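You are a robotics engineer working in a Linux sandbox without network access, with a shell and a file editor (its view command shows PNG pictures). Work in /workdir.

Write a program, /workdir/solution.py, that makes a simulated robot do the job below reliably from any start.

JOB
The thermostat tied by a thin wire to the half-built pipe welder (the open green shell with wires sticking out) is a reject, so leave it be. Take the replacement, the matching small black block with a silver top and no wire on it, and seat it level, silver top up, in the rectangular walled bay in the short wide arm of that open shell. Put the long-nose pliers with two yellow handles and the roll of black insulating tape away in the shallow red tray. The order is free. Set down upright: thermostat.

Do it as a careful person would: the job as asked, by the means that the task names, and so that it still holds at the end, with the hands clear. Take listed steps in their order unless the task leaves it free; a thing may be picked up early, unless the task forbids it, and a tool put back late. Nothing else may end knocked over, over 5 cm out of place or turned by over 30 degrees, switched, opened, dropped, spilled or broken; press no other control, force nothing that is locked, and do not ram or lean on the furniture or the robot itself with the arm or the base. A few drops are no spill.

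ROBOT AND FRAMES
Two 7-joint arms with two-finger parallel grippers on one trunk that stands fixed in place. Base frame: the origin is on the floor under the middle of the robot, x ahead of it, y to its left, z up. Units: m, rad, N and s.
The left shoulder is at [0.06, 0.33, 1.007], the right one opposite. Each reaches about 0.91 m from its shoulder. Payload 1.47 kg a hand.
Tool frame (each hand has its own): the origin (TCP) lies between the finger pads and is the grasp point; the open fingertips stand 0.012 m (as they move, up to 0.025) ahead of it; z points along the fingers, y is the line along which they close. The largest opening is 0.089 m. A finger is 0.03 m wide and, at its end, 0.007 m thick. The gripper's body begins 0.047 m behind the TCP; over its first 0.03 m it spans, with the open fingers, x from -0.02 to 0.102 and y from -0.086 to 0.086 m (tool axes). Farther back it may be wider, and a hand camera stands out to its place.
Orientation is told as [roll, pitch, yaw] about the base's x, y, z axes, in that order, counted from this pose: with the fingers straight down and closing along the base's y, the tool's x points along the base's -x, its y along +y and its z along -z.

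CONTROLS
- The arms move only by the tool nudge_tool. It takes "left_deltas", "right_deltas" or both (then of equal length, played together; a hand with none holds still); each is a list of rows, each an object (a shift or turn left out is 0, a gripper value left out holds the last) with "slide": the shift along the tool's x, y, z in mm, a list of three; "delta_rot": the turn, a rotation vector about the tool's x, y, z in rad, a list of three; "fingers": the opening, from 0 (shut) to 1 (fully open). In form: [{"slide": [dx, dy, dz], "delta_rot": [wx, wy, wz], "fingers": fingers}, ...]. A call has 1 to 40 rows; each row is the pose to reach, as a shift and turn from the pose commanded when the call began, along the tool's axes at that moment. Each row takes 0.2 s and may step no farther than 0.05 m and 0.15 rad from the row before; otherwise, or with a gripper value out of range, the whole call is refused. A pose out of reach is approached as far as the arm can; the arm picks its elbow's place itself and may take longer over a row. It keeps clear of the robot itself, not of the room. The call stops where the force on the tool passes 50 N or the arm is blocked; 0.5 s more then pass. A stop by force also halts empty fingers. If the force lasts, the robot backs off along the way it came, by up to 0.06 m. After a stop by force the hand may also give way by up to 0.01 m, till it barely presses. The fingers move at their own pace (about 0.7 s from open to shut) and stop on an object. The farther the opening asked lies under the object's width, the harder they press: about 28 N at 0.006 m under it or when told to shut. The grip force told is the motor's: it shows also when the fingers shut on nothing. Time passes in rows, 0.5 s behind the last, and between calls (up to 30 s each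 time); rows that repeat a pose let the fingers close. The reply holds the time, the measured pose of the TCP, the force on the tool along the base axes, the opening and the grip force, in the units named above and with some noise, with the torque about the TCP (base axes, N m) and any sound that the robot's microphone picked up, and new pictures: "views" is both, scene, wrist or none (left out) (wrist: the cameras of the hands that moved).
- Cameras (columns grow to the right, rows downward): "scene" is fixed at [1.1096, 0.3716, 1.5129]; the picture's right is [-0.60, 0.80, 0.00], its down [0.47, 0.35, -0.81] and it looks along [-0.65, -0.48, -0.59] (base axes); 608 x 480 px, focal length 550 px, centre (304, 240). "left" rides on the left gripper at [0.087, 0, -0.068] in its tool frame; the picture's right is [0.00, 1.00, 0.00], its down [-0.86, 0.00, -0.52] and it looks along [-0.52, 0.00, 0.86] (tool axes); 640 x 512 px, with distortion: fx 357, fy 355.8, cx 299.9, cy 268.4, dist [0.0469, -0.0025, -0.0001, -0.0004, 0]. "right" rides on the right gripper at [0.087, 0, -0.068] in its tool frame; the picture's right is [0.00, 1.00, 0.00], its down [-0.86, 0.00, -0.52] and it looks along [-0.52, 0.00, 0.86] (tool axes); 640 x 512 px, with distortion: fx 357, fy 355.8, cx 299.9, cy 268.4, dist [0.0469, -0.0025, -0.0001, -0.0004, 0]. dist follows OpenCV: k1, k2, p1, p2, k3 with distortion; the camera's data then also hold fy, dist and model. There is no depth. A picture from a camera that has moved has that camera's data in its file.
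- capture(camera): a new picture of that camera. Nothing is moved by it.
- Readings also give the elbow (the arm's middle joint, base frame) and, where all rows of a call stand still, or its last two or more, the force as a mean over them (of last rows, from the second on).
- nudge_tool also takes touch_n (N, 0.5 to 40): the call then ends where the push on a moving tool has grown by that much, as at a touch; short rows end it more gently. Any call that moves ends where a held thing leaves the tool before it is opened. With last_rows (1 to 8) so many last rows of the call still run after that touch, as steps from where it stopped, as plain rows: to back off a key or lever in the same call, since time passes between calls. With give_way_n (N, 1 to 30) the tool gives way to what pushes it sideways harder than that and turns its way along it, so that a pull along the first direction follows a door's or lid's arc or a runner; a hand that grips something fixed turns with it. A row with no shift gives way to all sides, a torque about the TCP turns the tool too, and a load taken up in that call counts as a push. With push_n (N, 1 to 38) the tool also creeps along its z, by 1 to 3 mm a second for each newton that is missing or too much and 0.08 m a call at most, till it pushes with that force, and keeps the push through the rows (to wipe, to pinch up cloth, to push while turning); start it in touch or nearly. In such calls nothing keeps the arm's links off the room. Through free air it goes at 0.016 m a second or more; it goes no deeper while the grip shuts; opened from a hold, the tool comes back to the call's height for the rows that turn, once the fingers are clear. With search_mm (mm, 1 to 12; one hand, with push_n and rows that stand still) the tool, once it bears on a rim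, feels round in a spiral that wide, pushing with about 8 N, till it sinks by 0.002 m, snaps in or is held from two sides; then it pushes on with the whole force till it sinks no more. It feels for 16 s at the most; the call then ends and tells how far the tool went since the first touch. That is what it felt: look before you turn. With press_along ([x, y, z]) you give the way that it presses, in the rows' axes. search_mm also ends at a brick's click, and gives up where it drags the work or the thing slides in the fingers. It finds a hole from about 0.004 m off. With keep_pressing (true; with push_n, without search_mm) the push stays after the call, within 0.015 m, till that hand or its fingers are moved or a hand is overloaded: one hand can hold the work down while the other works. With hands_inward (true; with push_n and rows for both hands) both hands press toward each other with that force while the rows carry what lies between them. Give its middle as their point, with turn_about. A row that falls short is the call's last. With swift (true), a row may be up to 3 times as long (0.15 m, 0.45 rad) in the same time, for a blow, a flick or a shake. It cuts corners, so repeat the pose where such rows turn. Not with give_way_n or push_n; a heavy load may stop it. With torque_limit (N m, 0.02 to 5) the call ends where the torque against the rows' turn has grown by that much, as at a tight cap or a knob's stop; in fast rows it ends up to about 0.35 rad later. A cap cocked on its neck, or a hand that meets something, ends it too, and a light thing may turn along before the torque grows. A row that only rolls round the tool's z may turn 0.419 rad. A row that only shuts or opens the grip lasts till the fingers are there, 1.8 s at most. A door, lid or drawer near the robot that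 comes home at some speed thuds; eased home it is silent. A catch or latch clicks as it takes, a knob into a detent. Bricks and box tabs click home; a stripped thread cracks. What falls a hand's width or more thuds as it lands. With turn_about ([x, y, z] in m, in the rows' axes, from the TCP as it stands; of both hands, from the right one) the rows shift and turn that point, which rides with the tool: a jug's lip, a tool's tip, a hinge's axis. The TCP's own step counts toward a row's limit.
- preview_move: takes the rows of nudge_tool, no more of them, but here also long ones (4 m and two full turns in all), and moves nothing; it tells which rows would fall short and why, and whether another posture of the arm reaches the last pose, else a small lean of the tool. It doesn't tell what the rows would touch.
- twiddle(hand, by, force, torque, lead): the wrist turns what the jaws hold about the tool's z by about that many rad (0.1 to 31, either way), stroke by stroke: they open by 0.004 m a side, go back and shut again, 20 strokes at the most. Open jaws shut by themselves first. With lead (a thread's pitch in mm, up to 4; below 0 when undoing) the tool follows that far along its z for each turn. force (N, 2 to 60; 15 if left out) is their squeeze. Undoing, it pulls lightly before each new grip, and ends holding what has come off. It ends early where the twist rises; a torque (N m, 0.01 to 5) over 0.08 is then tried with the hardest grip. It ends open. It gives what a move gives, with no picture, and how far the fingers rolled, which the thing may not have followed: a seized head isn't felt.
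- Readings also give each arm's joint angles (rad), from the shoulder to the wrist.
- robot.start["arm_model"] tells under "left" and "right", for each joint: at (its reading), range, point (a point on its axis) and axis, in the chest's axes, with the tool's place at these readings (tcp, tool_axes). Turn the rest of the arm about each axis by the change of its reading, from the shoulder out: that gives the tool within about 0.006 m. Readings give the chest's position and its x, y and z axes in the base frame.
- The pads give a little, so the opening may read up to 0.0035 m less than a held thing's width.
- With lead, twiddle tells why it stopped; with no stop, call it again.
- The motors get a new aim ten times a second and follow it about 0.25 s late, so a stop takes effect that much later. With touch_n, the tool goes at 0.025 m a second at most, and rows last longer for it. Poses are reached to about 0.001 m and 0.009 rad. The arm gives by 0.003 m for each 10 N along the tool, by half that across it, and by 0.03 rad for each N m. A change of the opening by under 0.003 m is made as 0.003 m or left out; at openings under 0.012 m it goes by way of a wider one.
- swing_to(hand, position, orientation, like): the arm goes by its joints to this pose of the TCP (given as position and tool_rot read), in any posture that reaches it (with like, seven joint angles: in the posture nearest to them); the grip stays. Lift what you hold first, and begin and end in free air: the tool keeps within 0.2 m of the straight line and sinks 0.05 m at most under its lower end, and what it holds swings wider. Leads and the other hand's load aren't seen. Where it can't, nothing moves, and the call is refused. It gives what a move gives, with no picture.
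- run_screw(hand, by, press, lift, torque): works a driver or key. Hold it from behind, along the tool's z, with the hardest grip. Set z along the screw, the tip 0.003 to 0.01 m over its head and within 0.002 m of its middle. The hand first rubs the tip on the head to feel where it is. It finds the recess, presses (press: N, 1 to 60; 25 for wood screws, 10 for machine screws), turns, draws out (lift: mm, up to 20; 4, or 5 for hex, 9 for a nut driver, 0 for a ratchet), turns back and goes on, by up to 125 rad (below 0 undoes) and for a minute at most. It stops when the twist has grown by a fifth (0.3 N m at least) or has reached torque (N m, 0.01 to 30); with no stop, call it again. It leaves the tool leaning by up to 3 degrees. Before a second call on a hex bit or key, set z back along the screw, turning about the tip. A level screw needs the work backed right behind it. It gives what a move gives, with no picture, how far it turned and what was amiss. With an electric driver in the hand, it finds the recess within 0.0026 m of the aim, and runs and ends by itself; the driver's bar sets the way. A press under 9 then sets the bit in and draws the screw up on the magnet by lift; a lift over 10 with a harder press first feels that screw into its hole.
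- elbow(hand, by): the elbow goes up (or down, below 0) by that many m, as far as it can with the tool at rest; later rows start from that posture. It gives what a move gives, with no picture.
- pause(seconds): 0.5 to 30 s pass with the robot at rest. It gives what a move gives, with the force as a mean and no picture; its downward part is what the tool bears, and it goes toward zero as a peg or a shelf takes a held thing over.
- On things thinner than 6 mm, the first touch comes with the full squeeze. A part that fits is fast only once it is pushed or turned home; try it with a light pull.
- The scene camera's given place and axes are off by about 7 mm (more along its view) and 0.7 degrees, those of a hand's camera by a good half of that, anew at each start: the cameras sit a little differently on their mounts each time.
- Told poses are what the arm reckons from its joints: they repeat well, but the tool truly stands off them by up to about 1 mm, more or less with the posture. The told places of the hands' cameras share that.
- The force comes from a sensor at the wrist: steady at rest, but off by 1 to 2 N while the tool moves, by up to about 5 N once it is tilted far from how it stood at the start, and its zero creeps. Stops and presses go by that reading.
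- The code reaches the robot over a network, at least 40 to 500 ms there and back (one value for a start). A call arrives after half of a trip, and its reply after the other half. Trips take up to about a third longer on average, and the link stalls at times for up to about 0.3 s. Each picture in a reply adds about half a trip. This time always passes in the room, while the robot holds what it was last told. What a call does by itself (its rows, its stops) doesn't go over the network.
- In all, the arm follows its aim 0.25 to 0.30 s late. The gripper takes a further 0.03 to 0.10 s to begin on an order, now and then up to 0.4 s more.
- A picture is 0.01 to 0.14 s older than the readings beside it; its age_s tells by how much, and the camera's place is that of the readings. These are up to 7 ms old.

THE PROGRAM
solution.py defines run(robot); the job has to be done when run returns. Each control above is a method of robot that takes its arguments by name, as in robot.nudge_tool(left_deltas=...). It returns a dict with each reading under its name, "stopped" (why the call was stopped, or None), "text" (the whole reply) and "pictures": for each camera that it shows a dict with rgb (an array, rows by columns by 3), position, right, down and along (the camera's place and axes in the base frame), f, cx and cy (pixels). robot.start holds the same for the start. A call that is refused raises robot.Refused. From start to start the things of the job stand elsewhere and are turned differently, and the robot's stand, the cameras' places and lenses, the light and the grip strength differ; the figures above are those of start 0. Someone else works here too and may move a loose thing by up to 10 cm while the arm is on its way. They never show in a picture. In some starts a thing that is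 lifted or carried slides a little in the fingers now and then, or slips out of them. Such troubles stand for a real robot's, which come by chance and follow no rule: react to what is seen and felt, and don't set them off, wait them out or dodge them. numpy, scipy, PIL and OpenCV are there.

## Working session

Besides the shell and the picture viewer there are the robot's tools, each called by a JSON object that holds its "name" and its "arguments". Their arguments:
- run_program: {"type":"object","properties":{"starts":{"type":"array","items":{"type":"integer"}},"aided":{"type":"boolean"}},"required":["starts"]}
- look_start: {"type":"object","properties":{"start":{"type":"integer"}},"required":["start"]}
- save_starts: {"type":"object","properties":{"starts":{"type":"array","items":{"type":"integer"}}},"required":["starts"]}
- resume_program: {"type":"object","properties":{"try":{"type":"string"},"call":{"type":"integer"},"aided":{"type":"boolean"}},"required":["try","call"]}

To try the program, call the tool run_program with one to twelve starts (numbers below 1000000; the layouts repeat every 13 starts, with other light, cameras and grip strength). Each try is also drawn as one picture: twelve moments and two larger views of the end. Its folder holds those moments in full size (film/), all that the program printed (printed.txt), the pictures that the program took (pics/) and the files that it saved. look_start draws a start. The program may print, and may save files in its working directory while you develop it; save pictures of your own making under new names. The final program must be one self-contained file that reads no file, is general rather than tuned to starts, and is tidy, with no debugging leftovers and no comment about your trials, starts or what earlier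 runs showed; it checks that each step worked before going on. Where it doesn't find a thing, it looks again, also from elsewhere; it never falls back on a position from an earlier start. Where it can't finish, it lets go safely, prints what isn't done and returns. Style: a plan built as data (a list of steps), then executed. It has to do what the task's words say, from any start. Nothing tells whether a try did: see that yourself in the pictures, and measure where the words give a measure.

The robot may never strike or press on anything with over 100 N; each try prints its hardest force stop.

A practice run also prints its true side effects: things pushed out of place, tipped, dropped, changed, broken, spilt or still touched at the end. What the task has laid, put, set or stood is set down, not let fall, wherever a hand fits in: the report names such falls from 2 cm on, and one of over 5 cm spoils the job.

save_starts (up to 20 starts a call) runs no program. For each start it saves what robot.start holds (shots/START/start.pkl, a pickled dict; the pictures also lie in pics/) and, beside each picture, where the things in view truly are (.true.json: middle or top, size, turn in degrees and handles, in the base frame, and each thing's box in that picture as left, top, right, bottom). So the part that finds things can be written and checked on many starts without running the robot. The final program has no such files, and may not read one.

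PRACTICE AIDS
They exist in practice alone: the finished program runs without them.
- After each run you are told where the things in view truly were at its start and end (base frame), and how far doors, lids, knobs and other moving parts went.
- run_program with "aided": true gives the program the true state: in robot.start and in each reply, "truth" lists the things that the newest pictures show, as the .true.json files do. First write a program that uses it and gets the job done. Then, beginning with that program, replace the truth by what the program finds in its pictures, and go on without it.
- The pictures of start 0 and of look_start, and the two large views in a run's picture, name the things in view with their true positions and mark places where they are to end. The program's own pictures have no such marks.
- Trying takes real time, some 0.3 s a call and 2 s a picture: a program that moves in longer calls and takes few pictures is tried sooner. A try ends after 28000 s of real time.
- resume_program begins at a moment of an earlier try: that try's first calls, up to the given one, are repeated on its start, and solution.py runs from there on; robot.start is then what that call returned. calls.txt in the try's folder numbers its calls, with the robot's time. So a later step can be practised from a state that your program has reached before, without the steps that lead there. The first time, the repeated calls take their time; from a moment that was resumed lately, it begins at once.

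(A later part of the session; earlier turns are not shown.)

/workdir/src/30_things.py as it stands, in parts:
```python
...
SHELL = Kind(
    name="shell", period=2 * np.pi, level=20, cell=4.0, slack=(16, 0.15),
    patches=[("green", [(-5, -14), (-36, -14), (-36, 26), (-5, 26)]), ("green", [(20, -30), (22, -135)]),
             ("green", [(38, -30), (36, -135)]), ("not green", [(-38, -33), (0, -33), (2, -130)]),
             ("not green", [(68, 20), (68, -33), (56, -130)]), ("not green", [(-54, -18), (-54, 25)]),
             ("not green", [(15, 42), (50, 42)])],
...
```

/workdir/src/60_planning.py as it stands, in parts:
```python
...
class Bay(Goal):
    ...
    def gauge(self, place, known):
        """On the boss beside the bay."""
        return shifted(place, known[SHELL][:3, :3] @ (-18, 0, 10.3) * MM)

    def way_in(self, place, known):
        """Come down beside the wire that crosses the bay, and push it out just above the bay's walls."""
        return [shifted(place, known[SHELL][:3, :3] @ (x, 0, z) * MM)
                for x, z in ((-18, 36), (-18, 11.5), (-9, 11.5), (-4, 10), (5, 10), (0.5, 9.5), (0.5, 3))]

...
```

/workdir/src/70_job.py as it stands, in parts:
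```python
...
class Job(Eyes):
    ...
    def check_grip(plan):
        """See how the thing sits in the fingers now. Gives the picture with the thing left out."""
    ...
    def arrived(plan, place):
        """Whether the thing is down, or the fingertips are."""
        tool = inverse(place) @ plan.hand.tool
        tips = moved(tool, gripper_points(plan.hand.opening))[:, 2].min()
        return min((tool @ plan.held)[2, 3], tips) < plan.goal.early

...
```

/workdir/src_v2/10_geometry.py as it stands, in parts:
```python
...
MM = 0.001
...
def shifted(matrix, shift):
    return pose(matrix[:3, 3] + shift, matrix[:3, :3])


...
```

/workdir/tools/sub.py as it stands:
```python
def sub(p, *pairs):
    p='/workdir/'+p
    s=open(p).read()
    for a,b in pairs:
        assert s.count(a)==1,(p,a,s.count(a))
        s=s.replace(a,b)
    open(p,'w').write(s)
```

```bash
cd /workdir; cat src/70_job.py; cat tools/tail.py
```

```text
# ---------------------------------------------------------------- knowing where things are

KINDS = (SHELL, TRAY, PLIERS, TAPE, THERMOSTAT)
CLOSE_LOOKS = {THERMOSTAT: (0, 0.18), SHELL: (0, 0.20), TAPE: (0, 0.22),        # aim along the thing, distance
               PLIERS: (-0.04, 0.24), TRAY: (0, 0.27)}
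WIDE_LOOKS = [("right", (0.73, -0.28), 0.52, 0.55), ("left", (0.68, 0.10), 0.45, 0.5),  # hand, aim, distance, lean
              ("right", (0.62, -0.10), 0.32, 0.3), ("right", (0.62, -0.42), 0.32, 0.3),
              ("right", (0.85, -0.45), 0.34, 0.6), ("right", (0.85, -0.12), 0.34, 0.6),
              ("left", (0.62, 0.25), 0.32, 0.3), ("left", (0.82, 0.15), 0.34, 0.55)]
FAINT, SURE = 0.2, 0.68                     # qualities of a sighting
BASELINE = 0.06                             # between two pictures that show a thing in depth
WIRE_REACH = (0.06, 0.17)                   # how near to the bay and how far from it the reject can lie
WIRE = 0.18                                 # how brightly its wire shows at least


class Eyes:
    """Keeps track of the things on the bench."""

    def __init__(self, robot):
        self.hands = {side: Hand(robot, side) for side in ("left", "right")}
        self.known, self.handled, self.ground, self.wide_views, self.close_views = {}, set(), [], [], []

    def hand(self, side):
        """A hand to work with; the other one gets out of the way."""
        for other in self.hands.values():
            if other.side != side:
                other.park()
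        return self.hands[side]

    def nearest(self, where, side):
        """The side to look from: the given one unless the other is much nearer."""
        return min(self.hands, key=lambda near: apart(pose(self.hands[near].shoulder), where) - 0.22 * (near == side))

    def note(self, kind, where):
        self.known[kind] = where
        self.ground.append(where[:3, 3])

    def resting(self, where):
        """The pose in which a thing would rest there: on the floor of the tray or the bay, or on the bench."""
        for goal in (goal for goal in (Tray, Bay) if goal.kind in self.known):
            inside = inverse(self.known[goal.kind]) @ where
            if np.all(np.abs(inside[:2, 3]) < goal.INSIDE):
                return self.known[goal.kind] @ flat_pose(*inside[:2, 3], goal.FLOOR, heading(inside))
        return on_bench(where)

    def spot(self, view, kind, centre, radius, least):
        count = 8 if kind is THERMOSTAT and radius > 0.1 else 3
        found = sightings(view, kind, centre, radius, count, on_bench if kind in (TRAY, SHELL) else self.resting)
        return [sighting for sighting in found if sighting.quality > least]

    def may_be_reject(self, kind, where):
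        return kind is THERMOSTAT and (
            SHELL not in self.known or WIRE_REACH[0] < apart(where, self.known[SHELL]) < WIRE_REACH[1])

    def wide_look(self, side, aim, distance, lean):
        return self.hand(side).look(np.array([*aim, BENCH]), distance, lean)

    def survey(self):
        for look in WIDE_LOOKS[:2]:
            self.wide_views.append(self.wide_look(*look))
            for kind in (kind for kind in KINDS if kind not in self.known):
                for sighting in self.spot(self.wide_views[-1], kind, look[1], 0.36, SURE):
                    if kind not in self.known and not self.may_be_reject(kind, sighting.pose):
                        self.note(kind, sighting.pose)

    def candidates(self, view, kind, centre, radius):
        found = self.spot(view, kind, centre, radius, FAINT)
        found.sort(key=lambda sighting: 0.2 * self.may_be_reject(kind, sighting.pose) - sighting.quality)
        return [sighting.pose for sighting in found[:3]]

    def hints(self, kind, side):
        """Places worth a close look: where the thing was last, then what ever wider looks suggest."""
        if kind in self.known:
            last = self.known[kind]
            yield last
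            yield from self.candidates(self.close_views[-1], kind, last[:2, 3], 0.13)[:1]
            view = self.wide_look(self.nearest(last, side), last[:2, 3], 0.34, 0.3)
            yield from self.candidates(view, kind, last[:2, 3], 0.2)
        for look in sorted(WIDE_LOOKS, key=lambda look: look[0] != side):
            yield from self.candidates(self.wide_look(*look), kind, look[1], 0.25)

    def inspect(self, kind, hint, side):
        """The thing's pose if a close look shows it at the hint; where it may lie aslant, two looks."""
        hand, (along, distance) = self.hand(self.nearest(hint, side)), CLOSE_LOOKS[kind]
        view = hand.look(moved(on_bench(hint), (along, 0, 0.015)), distance)
        self.close_views = self.close_views[-2:] + [view]
        best = next(iter(self.spot(view, kind, hint[:2, 3], 0.03, FAINT)), None)
        if best is None or self.may_be_reject(kind, best.pose) and wire_strength(view, best.pose) > WIRE:
            return None
        if best.quality > SURE and kind not in self.handled:
            return best.pose
        across = (best.pose if kind is PLIERS else hand.tool)[:3, 1]
        where, support = fit_aslant([view, hand.look_aside(BASELINE * across)], kind, best.pose)
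        lie = inverse(self.resting(where)) @ where
        if best.quality > SURE and abs(lie[2, 3]) < 0.003 and tilt(lie) < 0.08:
            return best.pose
        return where if support > SURE else None

    def locate(self, kind, side):
        """Find a thing with a close look, and bring its neighbours in that picture up to date."""
        tried = []
        for hint in self.hints(kind, side):
            if all(apart(hint, other) > 0.015 for other in tried):
                tried.append(hint)
                where = self.inspect(kind, hint, side)
                if where is not None:
                    break
        else:
            self.known.pop(kind, None)
            raise Trouble(f"the {kind.name} is nowhere to be seen")
        self.note(kind, where)
        for other, last in self.known.items():
            if other not in (kind, SHELL) and apart(last, where) < 0.17:
                for sighting in self.spot(self.close_views[-1], other, last[:2, 3], 0.012, 0.8)[:1]:
                    self.known[other] = sighting.pose


# ---------------------------------------------------------------- moving things

TOUCH = 4.0                                 # N
STEADY = (4, 0.08)                          # how far a thing just seen may seem to have moved: mm, rad
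SLIDING = 0.005                             # a thing that slid this far in the lift is taken anew


class Job(Eyes):

    def __init__(self, robot):
        super().__init__(robot)
        self.transfers, self.misses = 0, Counter()

    def choose(self, kind, goal, hand):
        """The transfer that takes a thing to its goal or, where there is none, one that makes way for it."""
        room = Surroundings(self.known, kind, goal.kind, self.wide_views + self.close_views, self.misses)
        plan = best_transfer(hand, room, kind, GRASPS[kind], goal, self.known)
        if plan:
            return plan
        grasps = goal.fitting_grasps(hand, room, kind, self.known)
        if not grasps and kind is PLIERS and TAPE in self.known and goal.holds(TAPE, self.known):
            return self.choose(TAPE, goal, hand)
        plans = [best_transfer(helper, room, kind, ROUGH_GRASPS[kind], Bench(hand, grasps, self.ground), self.known)
                 for helper in self.hands.values() if grasps]
        if not any(plans):
            raise Trouble(f"there is no way to move the {kind.name}")
        return min(filter(None, plans), key=lambda plan: plan.cost)

    def pick(self, plan):
        hand, option, name = self.hand(plan.hand.side), plan.grasp, plan.kind.name
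        tool = plan.start @ option.tool
        hand.travel(shifted(tool, 0.03 * UP - 0.025 * tool[:3, 2]), opening=option.opening, picture=True)
        where, support = fit_thing(hand.view(), plan.kind, plan.start, STEADY, least=0.4)
        if support < 0.5 or apart(where, plan.start) > 0.004:
            raise Trouble(f"the {name} is no longer where it was")
        plan.start, tool, way_down = where, where @ option.tool, -where[:3, 2]
        self.handled.add(plan.kind)
        hand.move(shifted(tool, -0.03 * way_down), pace=0.015)
        met = hand.move(tool, pace=0.005, touch=TOUCH)
        if option.grounded and not met:
            hand.move(shifted(tool, 0.009 * way_down), pace=0.0015, touch=TOUCH)
        if hand.tool[2, 3] > tool[2, 3] + 0.003:
            self.misses[option] += 1
            raise Trouble(f"the fingers met something beside the {name}")
        if option.grounded:
            hand.move(hand.aim @ pose((0, 0, fingertip(option.opening) - fingertip(option.width))))
        hand.grip(0.0)
        if abs(hand.opening - option.squeezed) > 0.004:
            self.misses[option] += 1
            raise Trouble(f"the fingers did not close on the {name}")
        plan.held = inverse(option.tool)
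        plan.held[::2, 3] = (inverse(hand.tool) @ where)[::2, 3]

    @staticmethod
    def check_grip(plan):
        """See how the thing sits in the fingers now. Gives the picture with the thing left out."""
        view = plan.hand.view(fingers=True)
        where, support = fit_held(view, plan.kind, view.tool @ plan.held, plan.grasp.pads)
        if support < 0.4 or not plan.hand.holding:
            plan.held = inverse(view.tool) @ shifted(view.tool @ plan.held, -0.008 * UP)
            raise Trouble(f"the {plan.kind.name} has slipped in the fingers")
        plan.held = inverse(view.tool) @ where
        view.hide_fingers(plan.hand.opening)
        for polygon, height in plan.kind.solids:
            view.hide(moved(where, np.vstack([flat(polygon), flat(polygon, height)])))
        return view

    def check_place(self, plan, view):
        """See that the receiving thing is still there and that the fingers fit in as they grip now."""
        kind, hand, room = plan.goal.kind, plan.hand, plan.room
        tool = plan.place @ inverse(plan.held)
        if room.gaps(room.solids, tool, gripper_points(hand.opening)) == 0 or np.isinf(hand.strain(tool)):
            raise Trouble(f"the {plan.kind.name} has slid too far in the fingers")
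        where, support = fit_thing(view, kind, self.known[kind], STEADY, least=0.1)
        if support < 0.5 or apart(where, self.known[kind]) > 0.005:
            raise Trouble(f"the {kind.name} is no longer where it was")
        return where @ inverse(self.known[kind]) @ plan.place

    def carry(self, plan, target):
        """Lift the thing just over what is in its way, and take it across to above `target`."""
        hand, grip = plan.hand, inverse(plan.held)
        way = hand.between(hand.aim, target @ grip, np.linspace(0, 1, 60), hand.roll) @ plan.held
        height = max(plan.room.clear_height(way, BODIES[plan.kind]), target[2, 3], way[0, 2, 3])
        hand.move(shifted(hand.aim, (height - way[0, 2, 3]) * UP), pace=0.008, picture=True)
        return shifted(target, (height - target[2, 3]) * UP)

    @staticmethod
    def set_down(plan, place, way):
        """Lower the thing along `way` and on to its place, until something touches."""
        hand, grip = plan.hand, inverse(plan.held)
        if not hand.move(*[where @ grip for where in way], pace=0.004, touch=TOUCH + 2):
            hand.move(shifted(place, -plan.goal.feel * UP) @ grip, pace=0.0015, touch=TOUCH)

    @staticmethod
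    def arrived(plan, place):
        """Whether the thing is down, or the fingertips are."""
        tool = inverse(place) @ plan.hand.tool
        tips = moved(tool, gripper_points(plan.hand.opening))[:, 2].min()
        return min((tool @ plan.held)[2, 3], tips) < plan.goal.early

    def feel_grip(self, plan, gauge):
        """Touch the thing down at `gauge` and learn from that how low it hangs. Gives whether it got there."""
        self.set_down(plan, gauge, [shifted(gauge, 0.004 * UP)])
        where = plan.hand.tool @ plan.held
        error = where[2, 3] - gauge[2, 3]
        if error < plan.goal.feel:
            plan.held = inverse(plan.hand.tool) @ shifted(where, -error * UP)
        return error < plan.goal.feel

    def to_bench(self, plan, place):
        plan.hand.move(self.carry(plan, place) @ inverse(plan.held), pace=0.012)
        self.set_down(plan, place, [shifted(place, 0.008 * UP)])

    def to_goal(self, plan):
        for aside in (0, 0.0015, -0.0015):
            over, before = self.carry(plan, plan.goal.way_in(plan.place, self.known)[0]), plan.held
            self.check_grip(plan)
            if not aside and -difference(before, plan.held)[2] > SLIDING:
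                raise Trouble(f"the {plan.kind.name} is sliding out of the fingers")
            plan.hand.move(over @ inverse(plan.held), pace=0.02, picture=True)
            place = self.check_place(plan, self.check_grip(plan)) @ pose((0, aside, 0))
            gauge = plan.goal.gauge(place, self.known)
            if gauge is None or self.feel_grip(plan, gauge):
                self.set_down(plan, place, plan.goal.way_in(place, self.known)[1:])
            if not self.arrived(plan, place):
                self.check_grip(plan)
            if self.arrived(plan, place):
                return
        raise Trouble(f"the {plan.kind.name} does not go down into its place")

    def put_back(self, plan):
        """Take the thing back to where it lay or, if the arm is kept from that, straight down."""
        try:
            self.to_bench(plan, plan.start)
        except Trouble:
            if plan.hand.holding:
                plan.hand.move(shifted(plan.hand.aim, -0.07 * UP), pace=0.003, touch=TOUCH)

    def let_go(self, plan):
        hand = plan.hand
        if plan.held is not None:
            self.known[plan.kind] = hand.tool @ plan.held
        if hand.holding:
            hand.grip(max(hand.opening, plan.grasp.width, 0.01) + RELEASE)

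    def transfer(self, plan):
        """Carry out a transfer; after trouble on the way the thing goes back to where it lay."""
        self.transfers += 1
        try:
            self.pick(plan)
            if plan.goal.kind:
                self.to_goal(plan)
            else:
                self.to_bench(plan, plan.place)
        except Trouble:
            if plan.held is not None and plan.hand.holding:
                self.put_back(plan)
            raise
        finally:
            self.let_go(plan)

    def attempt(self, step, tries):
        """Look, and act on what is seen, until the step is seen to be done. Gives whether it is."""
        for left in range(tries, -1, -1):
            try:
                self.locate(step.goal.kind, step.side)
                self.locate(step.thing, step.side)
                if step.goal.holds(step.thing, self.known):
                    return True
                plan = self.choose(step.thing, step.goal, self.hands[step.side]) if left else None
            except Trouble as trouble:
                print(f"{step.text}: {trouble}")
                return False
            try:
                if plan:
                    self.transfer(plan)
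            except Trouble as trouble:
                print(f"{step.text}: {trouble}; looking again")
        return False


# ---------------------------------------------------------------- the plan

@dataclass
class Step:
    text: str
    thing: Kind
    goal: Goal
    side: str


PLAN = [
    Step("seat the spare thermostat in the shell's bay", THERMOSTAT, Bay(), "left"),
    Step("put the insulating tape in the red tray", TAPE, Tray(), "right"),
    Step("put the long-nose pliers in the red tray", PLIERS, Tray(), "right"),
]
TRIES = (6, 4, 3, 0)                        # for each step, in each round through the plan; the last round only looks


def run(robot):
    """Go through the plan until a whole round finds nothing more to move, then clear the hands."""
    job, undone = Job(robot), PLAN
    try:
        job.survey()
        for tries in TRIES:
            transfers = job.transfers
            undone = [step for step in PLAN if not job.attempt(step, tries)]
            if job.transfers == transfers and not undone:
                break
        for hand in job.hands.values():
            hand.park()
    except Trouble as trouble:
        print("stopped:", trouble)
    for step in PLAN:
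        print("NOT DONE:" if step in undone else "done:", step.text)


# ======== DEV TAIL
import pickle as _pk, time as _tm, traceback as _tb
_LOG = open('log.txt', 'w')
_TRUTH, _REC = {}, []
def log(*a):
    _LOG.write(' '.join(str(x) for x in a) + '\n'); _LOG.flush()
_print = print
def print(*a):
    log('PRINT', *a); _print(*a)
np.set_printoptions(precision=1, suppress=True, linewidth=200)
def _v(M): return np.r_[M[:3, 3] * 1000, np.degrees([tilt(M), heading(M)])]
_NAMES = {THERMOSTAT: 'spare thermostat', SHELL: 'thermostat bay of the half-built welder', PLIERS: 'long-nose pliers', TAPE: 'insulating tape', TRAY: 'thermostat tray'}
def _t(kind):
    t = _TRUTH.get(_NAMES[kind])
    if not t: return ''
    extra = _TRUTH.get('long-nose pliers moving arm', {}).get('pivot') if kind is PLIERS else t.get('foot_top_z')
    return f"TRUE {t.get('centre', t.get('top'))} yaw {t.get('yaw')} tilt {t.get('tilt')} {extra}"
class _Robot:
    def __init__(s, r): s.r, s.start, s.Refused, s.n = r, r.start, r.Refused, 0
    def __getattr__(s, name):
        def call(**k):
            r = getattr(s.r, name)(**k); s.n += 1
            for t in r.get('truth', []): _TRUTH[t['name']] = t
            side = k.get('camera') or k.get('hand') or ('left' if 'left_deltas' in k else 'right')
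            if side == 'scene': side = 'left'
            if name == 'capture':
                log(f'  #{s.n} capture', side, list(r)); return r
            snd = [l for l in r['text'].split('\n') if 'sound' in l.lower() or 'heard' in l.lower()]
            log(f"  #{s.n} {r['time']} {name[:5]} {side[0]} n={len(k.get(side + '_deltas', []))} {r[side + '_position']} w {r[side + '_gripper_width']} {r[side + '_gripper_force']} F {r[side + '_wrist_force']} q {np.round(r[side + '_joint angles'], 1).tolist()} el {r[side + '_elbow'][2]}", 'touch' if 'touch_n' in k else '', 'PIC' if r['pictures'] else '', (r['stopped'] or '')[:110], *snd)
            _REC.append((s.n, {a: b for a, b in r.items() if a not in ('pictures',)}))
            return r
        return call
def _wrap(owner, name, after):
    f = getattr(owner, name) if not isinstance(owner, dict) else owner[name]
    def g(*a, **k):
        t0 = _tm.process_time()
        try: r = f(*a, **k)
        except Trouble as e:
            log('TROUBLE in', name, e); raise
        after(r, _tm.process_time() - t0, *a, **k); return r
    setattr(owner, name, g) if not isinstance(owner, dict) else owner.__setitem__(name, g)
_wrap(Eyes, 'spot', lambda r, dt, s, view, kind, centre, radius, *a, **k: log(f'    spot {kind.name} r={radius} {dt:.1f}s', *[f'{x.likeness:.2f}*{x.support:.2f} {_v(x.pose)}' for x in r[:3]]))
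_wrap(Eyes, 'locate', lambda r, dt, s, kind, *a, **k: log('LOCATED', kind.name, _v(s.known[kind]), _t(kind)))
def _plan(p, dt, s, *a):
    tool = p.start @ p.grasp.tool
    log(f'PLAN {p.kind.name} {p.hand.side} {type(p.goal).__name__} cost {p.cost:.1f} pads {p.grasp.pads * 1e3} open {p.grasp.opening * 1e3:.0f} lean {np.degrees(np.arccos(-tool[2, 2])):.0f} start {_v(p.start)} place {_v(p.place)} gaps pick {1e3 * p.room.gaps(p.room.solids, tool, gripper_points(p.grasp.opening)):.1f} place {1e3 * p.room.gaps(p.room.solids, p.place @ p.grasp.tool, gripper_points(p.grasp.width + RELEASE)):.1f} body {1e3 * p.room.gaps(p.room.solids, p.place, BODIES[p.kind]):.1f} {dt:.1f}s')
_wrap(Job, 'choose', _plan)
def _fit(r, dt, view, kind, start, slack=None, **k):
    if slack: log(f'    refit {kind.name} support {r[1]:.2f} moved {difference(start, r[0]) * 1e3}', _t(kind))
_wrap(globals(), 'fit_thing', _fit)
_wrap(globals(), 'fit_held', lambda r, dt, view, kind, e, pads: log(f'    held {kind.name} support {r[1]:.2f} moved {difference(e @ pose(pads), r[0] @ pose(pads)) * 1e3} at {_v(r[0])} {dt:.1f}s', _t(kind)))
_wrap(globals(), 'camera_mount', lambda r, dt, *a: log(f'    mount {r[1]:.2f} {difference(CAMERA_ON_TOOL, r[0]) * 1e3}'))
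_wrap(globals(), 'wire_strength', lambda r, dt, *a: log(f'    wire {r:.2f}'))
_wrap(Job, 'set_down', lambda r, dt, p, place, way: log(f'SET DOWN {p.kind.name} off {difference(place, p.hand.tool @ p.held) * 1e3} tips {moved(inverse(place) @ p.hand.tool, gripper_points(p.hand.opening))[:, 2].min() * 1e3:.1f}'))
Job.set_down = staticmethod(Job.set_down)
_wrap(globals(), 'fit_aslant', lambda r, dt, views, kind, level: log(f'    aslant {kind.name} support {r[1]:.2f} at {_v(r[0])} {dt:.1f}s', _t(kind)))
_run = run
def run(robot):
    try: _run(_Robot(robot))
    except Exception:
        log(_tb.format_exc()); raise
    finally: _pk.dump(_REC, open('rec.pkl', 'wb'))
```

```bash
cd /workdir; cat tools/sub.py; cat tools/lg.sh; cat tools/brief.py; ls runs | tail -20; grep -n "PLAN\|PRINT\|held\|SET DOWN" runs/021_start24/log.txt | cut -c1-260
```

```text
def sub(p, *pairs):
    p='/workdir/'+p
    s=open(p).read()
    for a,b in pairs:
        assert s.count(a)==1,(p,a,s.count(a))
        s=s.replace(a,b)
    open(p,'w').write(s)
#!/bin/sh
# lg.sh run from to
awk -v a=$2 -v b=$3 '/^  #/{n=substr($1,2)+0} n>=a&&n<=b' runs/$1/log.txt | sed -e 's/ q \[[^]]*\] el [0-9.]*//' -e 's/nudge //' -e 's/stopped in row \([0-9]*\) ([a-z]* hand): /STOP \1 /' -e 's/the force on the tool changed.*/touch/' | cut -c1-${4:-170}
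import sys,glob,re
for run in sys.argv[1:]:
  for d in sorted(glob.glob(f'/workdir/runs/{run}*'),key=lambda d:int(d.split('start')[1])):
    L=open(d+'/log.txt').read().split('\n'); print('=====',d.split('/')[-1], [l for l in L if l.startswith('  #')][-1].split()[:2])
    for l in L:
        if l.startswith('PRINT done'): continue
        if l.startswith(('PRINT','Trace','SET')) or 'Error' in l: print(l[:170])
        elif l.startswith('PLAN'): print(re.sub(r'start \[.*?\] place \[.*?\] ','',l))
        elif 'left the tool' in l or 'limit' in l or 'blocked' in l: print(re.sub(r' q \[.*?\]','',l)[:200])
017_start3
017_start38
018_start38
018_start42
018_start51
018_start64
018_start77
018_start90
019_start3
019_start38
019_start77
020_start3
020_start38
020_start77
021_start24
021_start27
021_start28
021_start30
021_start38
021_start90
21:PLAN thermostat left Bay cost 3.1 pads [ 0.  0. 26.] open 16 lean 0 start [ 636.9    9.9  800.4    0.  -112. ] place [632.7 228.9 802.2   0.  -73. ] gaps pick 62.3 place 3.0 body 2.0 2.2s
28:    held thermostat support 0.88 moved [ -0.   -0.1  -0.5  -0.6  28.7 -87.1] at [ 637.3   10.8  837.7    1.6 -116.8] 0.0s TRUE [0.637, 0.009, 0.853] yaw -118.0 tilt 0 [0.838, 0.868]
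30:    held thermostat support 0.81 moved [ -0.    0.1   0.3  -0.  -30.2 -33.2] at [615.3 223.5 838.7   1.7 -74.7] 0.1s TRUE [0.616, 0.223, 0.854] yaw -74.0 tilt 2 [0.838, 0.869]
34:SET DOWN thermostat off [-0.5  0.1 -3.4  2.8 -0.4 -0.5] tips 18.1
37:SET DOWN thermostat off [ 0.1  0.2  3.4  2.8 -0.4 -0.5] tips 21.5
39:    held thermostat support 0.60 moved [ -0.1   0.3  -3.    0.2  73.6 -41.7] at [632.4 230.7 802.7   4.2 -75.6] 0.1s TRUE [0.633, 0.228, 0.817] yaw -73.0 tilt 0 [0.802, 0.833]
59:PLAN tape right Tray cost 18.8 pads [ 0.   0.  13.8] open 78 lean 50 start [ 912.3 -502.5  799.9    0.8  -15. ] place [ 864.9 -184.3  803.4    1.1  -29.8] gaps pick 6.8 place 4.0 body 6.0 10.7s
66:    held tape support 0.97 moved [ 0.2  0.   0.3  0.   5.4 -0. ] at [ 911.7 -502.4  850.4    1.7  -14.9] 0.0s TRUE [0.912, -0.503, 0.861] yaw 15.0 tilt 178 [0.85, 0.872]
68:    held tape support 0.97 moved [ 0.1  0.1  1.5  0.   2.8 -0. ] at [ 865.2 -183.4  852.2    1.   -29.9] 0.0s TRUE [0.866, -0.184, 0.861] yaw 0.0 tilt 179 [0.851, 0.871]
72:SET DOWN tape off [ 0.5  0.1  2.1 -1.  -0.4  1.6] tips 8.6
97:PLAN pliers right Tray cost 2.9 pads [-62.    0.    4.5] open 61 lean 21 start [764.3 -84.1 800.    0.    3.8] place [ 839.5 -148.1  801.5    0.7   31.2] gaps pick 5.0 place 11.0 body 5.0 2.4s
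106:    held pliers support 0.74 moved [ 0.5  0.  -2.5  0.  52.6 -6.6] at [763.8 -84.4 834.4   3.    3.3] 0.1s TRUE [0.74, -0.08, 0.845] yaw -169.0 tilt 0 [0.768, -0.084, 0.84]
111:SET DOWN pliers off [-0.1 -0.3 -0.9  1.8 -2.2  1.9] tips 1.1
113:PRINT put the long-nose pliers in the red tray: the pliers is sliding out of the fingers; looking again
127:PLAN pliers right Tray cost 2.8 pads [-62.    0.    4.5] open 61 lean 14 start [765.3 -84.3 800.    0.    3.7] place [ 837.5 -150.4  801.8    0.7   33.2] gaps pick 7.0 place 8.0 body 5.0 6.0s
136:    held pliers support 0.73 moved [ -0.    0.1  -1.5  -0.   26.1 -10.9] at [765.  -84.9 836.2   1.7   2.9] 0.1s TRUE [0.741, -0.081, 0.844] yaw -170.0 tilt 0 [0.768, -0.085, 0.84]
137:  #64 180.1 nudge r n=8 [0.7319, -0.1198, 0.8692] w 0.0 22.6 F [-0.5, -0.1, 1.2] q [0.7, 0.8, -0.6, 1.3, 0.6, 0.9, -0.2] el 1.1711  PIC stopped in row 3 (right hand): the held thing left the tool; the commanded pose is now the measured one
138:PRINT put the long-nose pliers in the red tray: the right arm stopped in row 3 (right hand): the held thing left the tool; the commanded pose is now the measured one; looking again
174:PRINT put the long-nose pliers in the red tray: the pliers is nowhere to be seen
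226:PRINT put the long-nose pliers in the red tray: the pliers is nowhere to be seen
276:PRINT put the long-nose pliers in the red tray: the pliers is nowhere to be seen
325:PRINT put the long-nose pliers in the red tray: the pliers is nowhere to be seen
327:PRINT done: seat the spare thermostat in the shell's bay
328:PRINT done: put the insulating tape in the red tray
329:PRINT NOT DONE: put the long-nose pliers in the red tray
```

```bash
cd /workdir; grep -n "PLAN\|PRINT\|held\|SET DOWN\|left the\|slip" runs/021_start27/log.txt | cut -c1-260; tools/lg.sh 021_start27 38 52 300
```

```text
21:PLAN thermostat left Bay cost 3.4 pads [ 0.  0. 26.] open 16 lean 0 start [585.7 -13.  800.2   0.   56.1] place [582.3 229.6 802.7   0.  -72.7] gaps pick 34.1 place 2.8 body 2.2 1.8s
28:    held thermostat support 0.90 moved [ 0.2 -0.   0.  -0.1 28.6 -6. ] at [584.9 -14.2 839.    1.5  55.3] 0.1s TRUE [0.586, -0.013, 0.854] yaw 55.0 tilt 0 [0.839, 0.869]
30:    held thermostat support 0.91 moved [  0.2  -0.2   0.4  -0.1 -33.    8.6] at [564.9 223.5 840.    1.7 -72.1] 0.0s TRUE [0.566, 0.221, 0.855] yaw -72.0 tilt 1 [0.839, 0.87]
34:SET DOWN thermostat off [ 0.1  0.  -3.6  3.   3.4 -1.2] tips 16.0
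37:SET DOWN thermostat off [ 0.1  0.8  2.9  3.   3.4 -1.2] tips 18.9
39:    held thermostat support 0.63 moved [  0.1   0.1  -3.4  -0.1 -17.   -3.6] at [583.1 229.9 803.1   0.9 -73.3] 0.1s TRUE [0.583, 0.228, 0.818] yaw -73.0 tilt 0 [0.802, 0.833]
61:PLAN tape right Tray cost 15.7 pads [ 0.   0.  13.8] open 78 lean 25 start [ 719.9 -316.   799.9    0.4   30. ] place [ 781.7 -149.4  801.6    2.2  -45.9] gaps pick 11.2 place 4.1 body 12.0 6.0s
68:    held tape support 0.97 moved [-0.  -0.  -0.  -0.3 16.2  0.3] at [ 719.4 -318.   843.8    4.3   30.1] 0.1s TRUE [0.72, -0.317, 0.857] yaw 125.0 tilt 7 [0.843, 0.87]
70:    held tape support 0.97 moved [ 0.2  0.1  1.2 -0.8 11.4  0.1] at [ 782.3 -148.   845.     2.2  -45.9] 0.1s TRUE [0.783, -0.147, 0.857] yaw 49.0 tilt 5 [0.843, 0.87]
74:SET DOWN tape off [ 0.7  0.7  2.5  2.6 -0.9 -5.4] tips 9.9
99:PLAN pliers right Tray cost 5.1 pads [-62.    0.    4.5] open 61 lean 14 start [667.9 -85.1 799.9   0.1   2.5] place [ 818.9 -170.7  802.2    2.2   56.4] gaps pick 74.8 place 8.8 body 3.0 3.6s
108:    held pliers support 0.76 moved [ 0.   0.1 -2.3 -0.2 29.9  3. ] at [667.7 -86.3 838.1   1.4   2.1] 0.1s TRUE [0.644, -0.082, 0.847] yaw -171.0 tilt 0 [0.671, -0.086, 0.842]
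109:  #48 147.8 nudge r n=13 [0.7849, -0.2183, 0.8742] w 0.0 23.1 F [0.5, 1.0, -0.5] q [0.2, 1.0, -0.3, 0.9, 0.4, 1.1, -1.0] el 1.1341  PIC stopped in row 13 (right hand): the held thing left the tool; the commanded pose is now the measured one
110:PRINT put the long-nose pliers in the red tray: the right arm stopped in row 13 (right hand): the held thing left the tool; the commanded pose is now the measured one; looking again
125:PRINT put the long-nose pliers in the red tray: there is no way to move the pliers
162:PRINT put the long-nose pliers in the red tray: there is no way to move the pliers
199:PRINT put the long-nose pliers in the red tray: there is no way to move the pliers
236:PRINT done: seat the spare thermostat in the shell's bay
237:PRINT done: put the insulating tape in the red tray
238:PRINT NOT DONE: put the long-nose pliers in the red tray
  #38 120.6 r n=3 [0.7392, -0.2215, 0.9452] w 0.0356 0.0 F [-0.1, 0.5, -0.6]  PIC 
    aslant tape support 1.00 at [ 783.  -148.8  803.     2.    -0.2] 2.7s TRUE [0.784, -0.148, 0.815] yaw 49.0 tilt 2 [0.804, 0.826]
    spot tray r=0.012 0.1s 0.97*0.99 [ 799.7 -189.   800.6    2.2   -0.5]
    spot pliers r=0.012 0.1s
LOCATED tape [ 782.8 -148.7  802.1    1.8   -0. ] TRUE [0.784, -0.148, 0.815] yaw 49.0 tilt 2 [0.804, 0.826]
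  #39 125.1 r n=3 [0.7414, -0.2004, 0.9954] w 0.0356 0.2 F [0.0, 0.5, -0.6]  PIC 
    spot tray r=0.03 0.2s 1.00*0.98 [ 799.7 -189.2  801.     2.2   -0.5]
    spot pliers r=0.012 0.1s
    spot tape r=0.012 0.0s 0.97*1.00 [ 782.7 -148.5  801.8    1.2   -0. ]
LOCATED tray [ 799.7 -189.2  801.     2.2   -0.5] TRUE [0.8, -0.188, 0.818] yaw -1.0 tilt 2 [0.8, 0.836]
  #40 127.6 r n=6 [0.5728, -0.1118, 0.9654] w 0.0356 0.1 F [0.1, 0.6, -0.7]  PIC 
    spot pliers r=0.03 0.2s 0.99*0.91 [667.9 -85.1 799.9   0.1   2.5]
    spot tray r=0.012 0.1s
    spot tape r=0.012 0.0s
LOCATED pliers [667.9 -85.1 799.9   0.1   2.5] TRUE [0.642, -0.078, 0.805] yaw -178.0 tilt 0 [0.668, -0.085, 0.8]
PLAN pliers right Tray cost 5.1 pads [-62.    0.    4.5] open 61 lean 14 start [667.9 -85.1 799.9   0.1   2.5] place [ 818.9 -170.7  802.2    2.2   56.4] gaps pick 74.8 place 8.8 body 3.0 3.6s
  #41 133.4 r n=5 [0.6011, -0.0881, 0.8822] w 0.0608 0.0 F [0.2, 0.6, -0.3]  PIC 
    refit pliers support 0.83 moved [ 0.1 -0.7 -0.2 -0.2 -3.3 -6.9] TRUE [0.642, -0.078, 0.805] yaw -178.0 tilt 0 [0.668, -0.085, 0.8]
  #42 134.8 r n=2 [0.6067, -0.088, 0.8575] w 0.0608 0.0 F [0.2, 0.4, -0.6]   
  #43 137.0 r n=7 [0.6066, -0.0875, 0.8268] w 0.0608 0.0 F [0.0, 0.1, -0.8] touch  
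  #44 139.0 r n=6 [0.607, -0.0879, 0.8229] w 0.0608 0.0 F [-0.5, 0.2, 0.2] touch  STOP 6 touch
  #45 140.1 r n=1 [0.6059, -0.0879, 0.8251] w 0.0608 0.0 F [0.0, 0.1, -0.6]   
  #46 142.0 r n=1 [0.6067, -0.0885, 0.8267] w 0.0308 27.9 F [-1.2, -1.3, 3.2]    heard: thud
  #47 144.3 r n=7 [0.6066, -0.0885, 0.8693] w 0.0308 28.0 F [0.0, 0.1, -2.2]  PIC 
    held pliers support 0.76 moved [ 0.   0.1 -2.3 -0.2 29.9  3. ] at [667.7 -86.3 838.1   1.4   2.1] 0.1s TRUE [0.644, -0.082, 0.847] yaw -171.0 tilt 0 [0.671, -0.086, 0.842]
  #48 147.8 r n=13 [0.7849, -0.2183, 0.8742] w 0.0 23.1 F [0.5, 1.0, -0.5]  PIC STOP 13 the held thing left the tool; the commanded pose is now the measured one
PRINT put the long-nose pliers in the red tray: the right arm STOP 13 the held thing left the tool; the commanded pose is now the measured one; looking again
  #49 149.0 r n=1 [0.7843, -0.2181, 0.8843] w 0.0 22.7 F [0.2, 0.4, -1.2]   
  #50 151.4 r n=8 [0.7414, -0.2007, 0.996] w 0.036 0.1 F [0.0, 0.5, -0.7]  PIC 
    spot tray r=0.03 0.3s 0.95*0.96 [ 799.9 -188.6  800.8    2.3   -0.7]
    spot pliers r=0.012 0.2s
    spot tape r=0.012 0.1s
LOCATED tray [ 799.9 -188.6  800.8    2.3   -0.7] TRUE [0.8, -0.188, 0.818] yaw -1.0 tilt 2 [0.8, 0.836]
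  #51 153.4 r n=2 [0.7376, -0.2116, 0.965] w 0.036 0.1 F [-0.2, 0.5, -0.7]  PIC 
    spot pliers r=0.03 0.1s 0.96*0.43 [ 815.1 -160.3  801.6    2.2   41.5]
  #52 155.0 r n=3 [0.6979, -0.1663, 0.9638] w 0.036 0.0 F [0.2, 0.6, -0.7]  PIC 
    aslant pliers support 0.77 at [ 813.4 -159.   813.2   40.1   41.1] 4.2s TRUE [0.794, -0.172, 0.825] yaw -139.0 tilt 39 [0.815, -0.159, 0.813]
    spot tray r=0.012 0.3s 0.95*0.95 [ 799.8 -188.6  800.9    2.2   -0.7]
    spot tape r=0.012 0.1s
LOCATED pliers [ 813.4 -159.   813.2   40.1   41.1] TRUE [0.794, -0.172, 0.825] yaw -139.0 tilt 39 [0.815, -0.159, 0.813]
TROUBLE in choose there is no way to move the pliers
PRINT put the long-nose pliers in the red tray: there is no way to move the pliers
```

```bash
cd /workdir; python - <<'E'
import sys; sys.path.insert(0,'tools')
from sub import sub
sub('src/60_planning.py',
 ('''        """On the boss beside the bay."""
        return shifted(place, known[SHELL][:3, :3] @ (-18, 0, 10.3) * MM)''','''        """On the bay's wall."""
        return shifted(place, known[SHELL][:3, :3] @ (-18, 0, 6.9) * MM)'''),
 ('((-18, 36), (-18, 11.5), (-9, 11.5), (-4, 10), (5, 10), (0.5, 9.5), (0.5, 3))','((-18, 36), (-18, 9), (5, 9), (0.5, 9), (0.5, 3))'))
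sub('src/70_job.py',
 ('''            if not self.arrived(plan, place):
                self.check_grip(plan)''','''            if gauge is None and not self.arrived(plan, place):
                self.check_grip(plan)'''))
E
./build.sh; ls runs/021_start24; cat tools/sh.py; cat tools/x.py; cat tools/dev.py; tools/lg.sh 021_start24 64 72 200
```

```text
1440 solution.py
calls.txt
film
film.png
log.txt
pics
printed.txt
rec.pkl
solution.py
from x import *
# sh.py run scale cols n...   (n or n:x0,y0,w,h)
run,sc,cols=sys.argv[1],float(sys.argv[2]),int(sys.argv[3]); V=pics(run); ims=[]
for a in sys.argv[4:]:
    n,*box=a.split(":"); n=str(min(V,key=lambda k:abs(k-int(n)))); im=V[int(n)].rgb[:,:,::-1].astype(np.uint8); k=sc
    if box:
        x,y,w=map(int,box[0].split(',')); im=im[y:y+int(w*.8),x:x+w]; k=sc*640/w
    im=cv2.resize(im,(int(640*sc),int(512*sc)),interpolation=cv2.INTER_CUBIC if k>1 else cv2.INTER_AREA); cv2.putText(im,n,(4,16),0,0.6,(0,255,255),2); ims.append(im)
while len(ims)%cols: ims.append(0*ims[0])
cv2.imwrite('/workdir/view/a.png',np.vstack([np.hstack(ims[i:i+cols]) for i in range(0,len(ims),cols)]))
from dev import *
from PIL import Image
def load(run,name):
    p=json.load(open(f'/workdir/runs/{run}/pics/{name}.json')); p['rgb']=np.array(Image.open(f'/workdir/runs/{run}/pics/{name}.png').convert('RGB')); return p
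def pics(run):
    """list of (n, reply, side, view) for a logged run"""
    import re
    rec=dict(pickle.load(open(f'/workdir/runs/{run}/rec.pkl','rb')))
    ns=[int(m.group(1)) for m in re.finditer(r'#(\d+) .*(PIC|capture)',open(f'/workdir/runs/{run}/log.txt').read())]
    files=[f.split('/')[-1][:-4] for f in sorted(glob.glob(f'/workdir/runs/{run}/pics/*.png')) if '/000_' not in f]
    assert len(ns)==len(files),(len(ns),len(files))
    out=[];mounts={};rgb={}
    for n,f in zip(ns,files):
        side=f.split('_')[1]; p=load(run,f); r=rec[n] if n in rec else rec[n-1]
        if side=='scene': continue
        if side not in mounts: mounts[side]=camera_mount(p,r[side+'_gripper_width'])[0]
        v=View(p,tool_of(r,side),mounts[side],r[side+'_gripper_width'],rgb.get(side)); rgb[side]=v.bench_rgb
        v.n,v.reply,v.side,v.file=n,r,side,f; v.T={t['name']:t for t in r.get('truth',[])}
        out.append(v)
    return {v.n:v for v in out}
import sys,glob,pickle,json,numpy as np,cv2
sys.path.insert(0,'/workdir/tools')
from mont import mont
np.set_printoptions(precision=2,suppress=True,linewidth=170)
for f in sorted(glob.glob('/workdir/src/*.py')): exec(compile(open(f).read(),f,'exec'))
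def data(s,run='006'):
    T,D=pickle.load(open(f'/workdir/runs/{run}_start{s}/data.pkl','rb')); return T,dict(D)
def shot(s): return pickle.load(open(f'/workdir/shots/{s}/start.pkl','rb'))
def draw(view,outline,where,sc=3,pad=25,gamma=1.0,size=None,color=(255,0,255)):
    px=view.pixels(moved(where,outline[:,:3])); lo=px.min(0)-pad; hi=px.max(0)+pad
    if size: c=(lo+hi)/2; lo=c-np.array(size)/2/sc; hi=c+np.array(size)/2/sc
    M=np.array([[sc,0,-lo[0]*sc],[0,sc,-lo[1]*sc]],float)
    im=cv2.warpAffine((255*(view.rgb[:,:,::-1]/255)**gamma).astype(np.uint8),M,tuple(np.round((hi-lo)*sc).astype(int).tolist()),flags=cv2.INTER_CUBIC)
    for u in (px-lo)*sc: cv2.circle(im,(int(u[0]*8),int(u[1]*8)),8,color,-1,cv2.LINE_AA,3)
    return im
def vec(M): return np.r_[M[:3,3]*1000,Rotation.from_matrix(M[:3,:3]).as_rotvec()*1000]
def truth(r,name):
    for t in r['truth']:
        if t['name']==name: return t
def orth(view,where,z,lo,hi,res=0.2):
    a=np.arange(lo[0],hi[0],res); b=np.arange(lo[1],hi[1],res); A,B=np.meshgrid(a,b)
    return sample(view.rgb,view.pixels(moved(where,np.stack([A,B,np.full(A.shape,z)],-1)*MM)))[::-1,:,::-1]
def ticks(im,lo,hi,res=0.2,step=10,dots=True):
    im=np.ascontiguousarray(im.clip(0,255).astype(np.uint8)); H=im.shape[0]
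    for a in range(int(np.ceil(lo[0]/step))*step,int(hi[0]),step):
        c=int(round((a-lo[0])/res)); cv2.putText(im,str(a),(c-8,12),0,0.35,(0,255,255),1)
        for b in range(int(np.ceil(lo[1]/step))*step,int(hi[1]),step):
            r=H-1-int(round((b-lo[1])/res)); cv2.putText(im,str(b),(0,r+4),0,0.35,(0,255,255),1)
            if dots: cv2.circle(im,(c,r),1,(255,0,255),-1)
    return im
def true_pose(T,kind):
    try:
        if kind is THERMOSTAT: t=T['spare thermostat']; return flat_pose(*t['centre'][:2],.8,np.radians(t['yaw']))@pose((-.0012,0,0))
        if kind is SHELL: t=T['thermostat bay of the half-built welder']; return flat_pose(*t['top'][:2],.8,np.radians(t['yaw']+90))
        if kind is PLIERS: return flat_pose(*T['long-nose pliers moving arm']['pivot'][:2],.8,np.radians(T['long-nose pliers']['yaw']+180))
        if kind is TAPE: t=T['insulating tape']; return flat_pose(*t['centre'][:2],t['centre'][2]-.0095,0)
        if kind is TRAY: t=T['thermostat tray']; return flat_pose(*t['centre'][:2],t['centre'][2]-.015,np.radians(t['yaw']))
    except KeyError: return None
def err(p,t,kind):
    d=(p[:3,3]-t[:3,3])*1000
    return np.r_[d,np.degrees(wrapped(heading(p)-heading(t),kind.period)) if kind.period else 0]
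_R=pickle.load(open('/workdir/view/mounts.pkl','rb'))
def tool_of(r,side): return pose(r[side+'_position'],Rotation.from_euler('xyz',r[side+'_tool_rot']).as_matrix()@np.diag([-1,1,-1]))
def views(s,tag,D=None,run='006'):
    D=D or data(s,run)[1]; r=D[tag]
    c=[k for k in r['pictures'] if k!='scene'][0]; sv='survey'+c[0].upper()
    return View(r['pictures'][c],tool_of(r,c),CAMERA_ON_TOOL@_R[s,c,sv][0],r[c+'_gripper_width'],View(D[sv]['pictures'][c],tool_of(D[sv],c)).bench_rgb)
  #64 180.1 r n=8 [0.7319, -0.1198, 0.8692] w 0.0 22.6 F [-0.5, -0.1, 1.2]  PIC STOP 3 the held thing left the tool; the commanded pose is now the measured one
PRINT put the long-nose pliers in the red tray: the right arm STOP 3 the held thing left the tool; the commanded pose is now the measured one; looking again
  #65 181.3 r n=2 [0.7321, -0.1197, 0.8847] w 0.0 22.5 F [0.0, 0.0, -0.1]   
  #66 183.1 r n=5 [0.7612, -0.1794, 0.9957] w 0.0359 0.1 F [-0.2, 0.1, 0.3]  PIC 
    spot tray r=0.03 0.2s 0.98*0.97 [ 818.8 -172.2  799.9    0.9   92.2]
    spot pliers r=0.012 0.1s
    spot tape r=0.012 0.1s 0.99*1.00 [ 866.6 -187.6  801.7    0.5    0. ]
LOCATED tray [ 818.8 -172.2  799.9    0.9   92.2] TRUE [0.819, -0.172, 0.815] yaw -88.0 tilt 0 [0.8, 0.83]
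  #67 185.1 r n=4 [0.6941, -0.1323, 0.9657] w 0.0359 0.1 F [-0.5, 0.2, 0.0]  PIC 
    spot pliers r=0.03 0.1s
    spot pliers r=0.13 0.3s
  #68 187.1 r n=4 [0.7304, -0.1247, 1.0491] w 0.0359 0.2 F [-0.4, 0.2, 0.2]  PIC 
    spot pliers r=0.2 0.6s
  #69 190.4 r n=9 [0.5628, -0.2927, 1.2005] w 0.0359 0.1 F [-0.6, 0.1, 0.3]  PIC 
    spot pliers r=0.25 0.7s
  #70 193.8 r n=8 [0.5622, -0.1238, 1.0295] w 0.0359 0.0 F [-0.2, 0.1, 0.2]  PIC 
    spot pliers r=0.25 0.5s
  #71 196.9 r n=9 [0.5573, -0.41, 1.0298] w 0.0359 0.0 F [-0.2, 0.4, 0.4]  PIC 
    spot pliers r=0.25 0.7s
  #72 199.7 r n=6 [0.7176, -0.4295, 1.02] w 0.0359 0.0 F [-0.1, 0.3, 0.4]  PIC 
    spot pliers r=0.25 0.5s
```

```bash
cd /workdir; cat tools/exp8.py; cat tools/a4.py; ls tools view
```

```text
PLAN[1:] = []
PATH = ((-18, 36), (-18, 11.7), (-9, 11.7), (-4, 10), (5, 10), (0.5, 9.5), (0.5, 3))
def sweep(self, place, known):
    return [shifted(place, known[SHELL][:3, :3] @ (x * MM, 0, z * MM)) for x, z in PATH]
Bay.way_in = sweep
GRASPS[THERMOSTAT] = [grasp(0, 0, 0, 20.7, 26, 6, 6, 5, 0)]
Bay.press = None
Bay.ledge = 0
def fit_held(view, kind, expected, pads): return expected, 1.0
_holds = Bay.holds
def holds(self, kind, known):
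    r = _holds(self, kind, known)
    if apart(known[SHELL], known[kind]) < 0.02: log('SET result', r, _v(known[kind]), _t(THERMOSTAT), _t(SHELL)[:40])
    return False
Bay.holds = holds
def _run(robot):
    job = Job(robot); job.survey()
    job.attempt(PLAN[0], 5)
    job.hands['left'].park()
from x import *
from multiprocessing import Pool
import time
cv2.setNumThreads(1)
K={k.name:k for k in KINDS}
C=pickle.load(open('../view/aslant.pkl','rb'))
def mk(d):
    v=View.__new__(View); v.__dict__.update(d); v.rgb=v.rgb.astype(np.float32); v.clear=v.clear.astype(np.float32); v.colours={}; return v
def one(c):
    name,t,run,n,vs,lv,tr=c; t0=time.process_time()
    w,s=fit_aslant([mk(d) for d in vs],K[name],lv)
    return name,t,run[:3]+'/'+run[9:],n,s,np.degrees(tilt(w)),(w[2,3]-.8)*1e3,time.process_time()-t0
if __name__=='__main__':
    R=sorted(Pool(2).map(one,[c for c in C if c[0] in sys.argv[1:]]))
    for name in sys.argv[1:]:
        r=[x for x in R if x[0]==name]; z=[x for x in r if x[1]<=2]
        print(name,len(z),'level: tilt pct50/90/max',np.percentile([x[5] for x in z],[50,90,100]),'support min/10',np.percentile([x[4] for x in z],[0,10]),'t',np.mean([x[7] for x in r]))
        print('  bad level:',*[f'{x[2]}:{x[3]} {x[5]:.0f}({x[4]:.2f})' for x in z if x[5]>4])
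        print('  tilted:',*[f'{x[1]}>{x[5]:.0f}({x[4]:.2f})' for x in r if x[1]>2])
tools:
a1.py
a2.py
a3.py
a4.py
a5.py
a6.py
a7.py
bay.py
brief.py
calib.py
cam.py
dev.py
e2.py
exp1.py
exp2.py
exp3.py
exp4.py
exp5.py
exp6.py
exp7.py
exp8.py
fing.py
h1.py
h2.py
h3.py
lay.py
lg.sh
meas0.py
mont.py
motion.py
p1.py
sh.py
sub.py
summ.py
t1.py
t2.py
t3.py
t4.py
t5.py
t6.py
t7.py
t8.py
tail.py
tr.py
v1.py
v2.py
v3.py
v4.py
v5.py
v6.py
w1.py
w2.py
wire.py
x.py
y.py

view:
a.png
a1.txt
aslant.pkl
b.png
c.png
d0.npy
d0r.npy
fing.pkl
fits.pkl
g0.png
g1.png
g2.png
g3.png
mounts.pkl
```

```bash
cd /workdir/tools; python sh.py 021_start24 0.9 2 60 66 67 69; cp ../view/a.png ../view/b.png; python sh.py 021_start27 0.9 2 40 50 51 52
```

```text
(no output)
```

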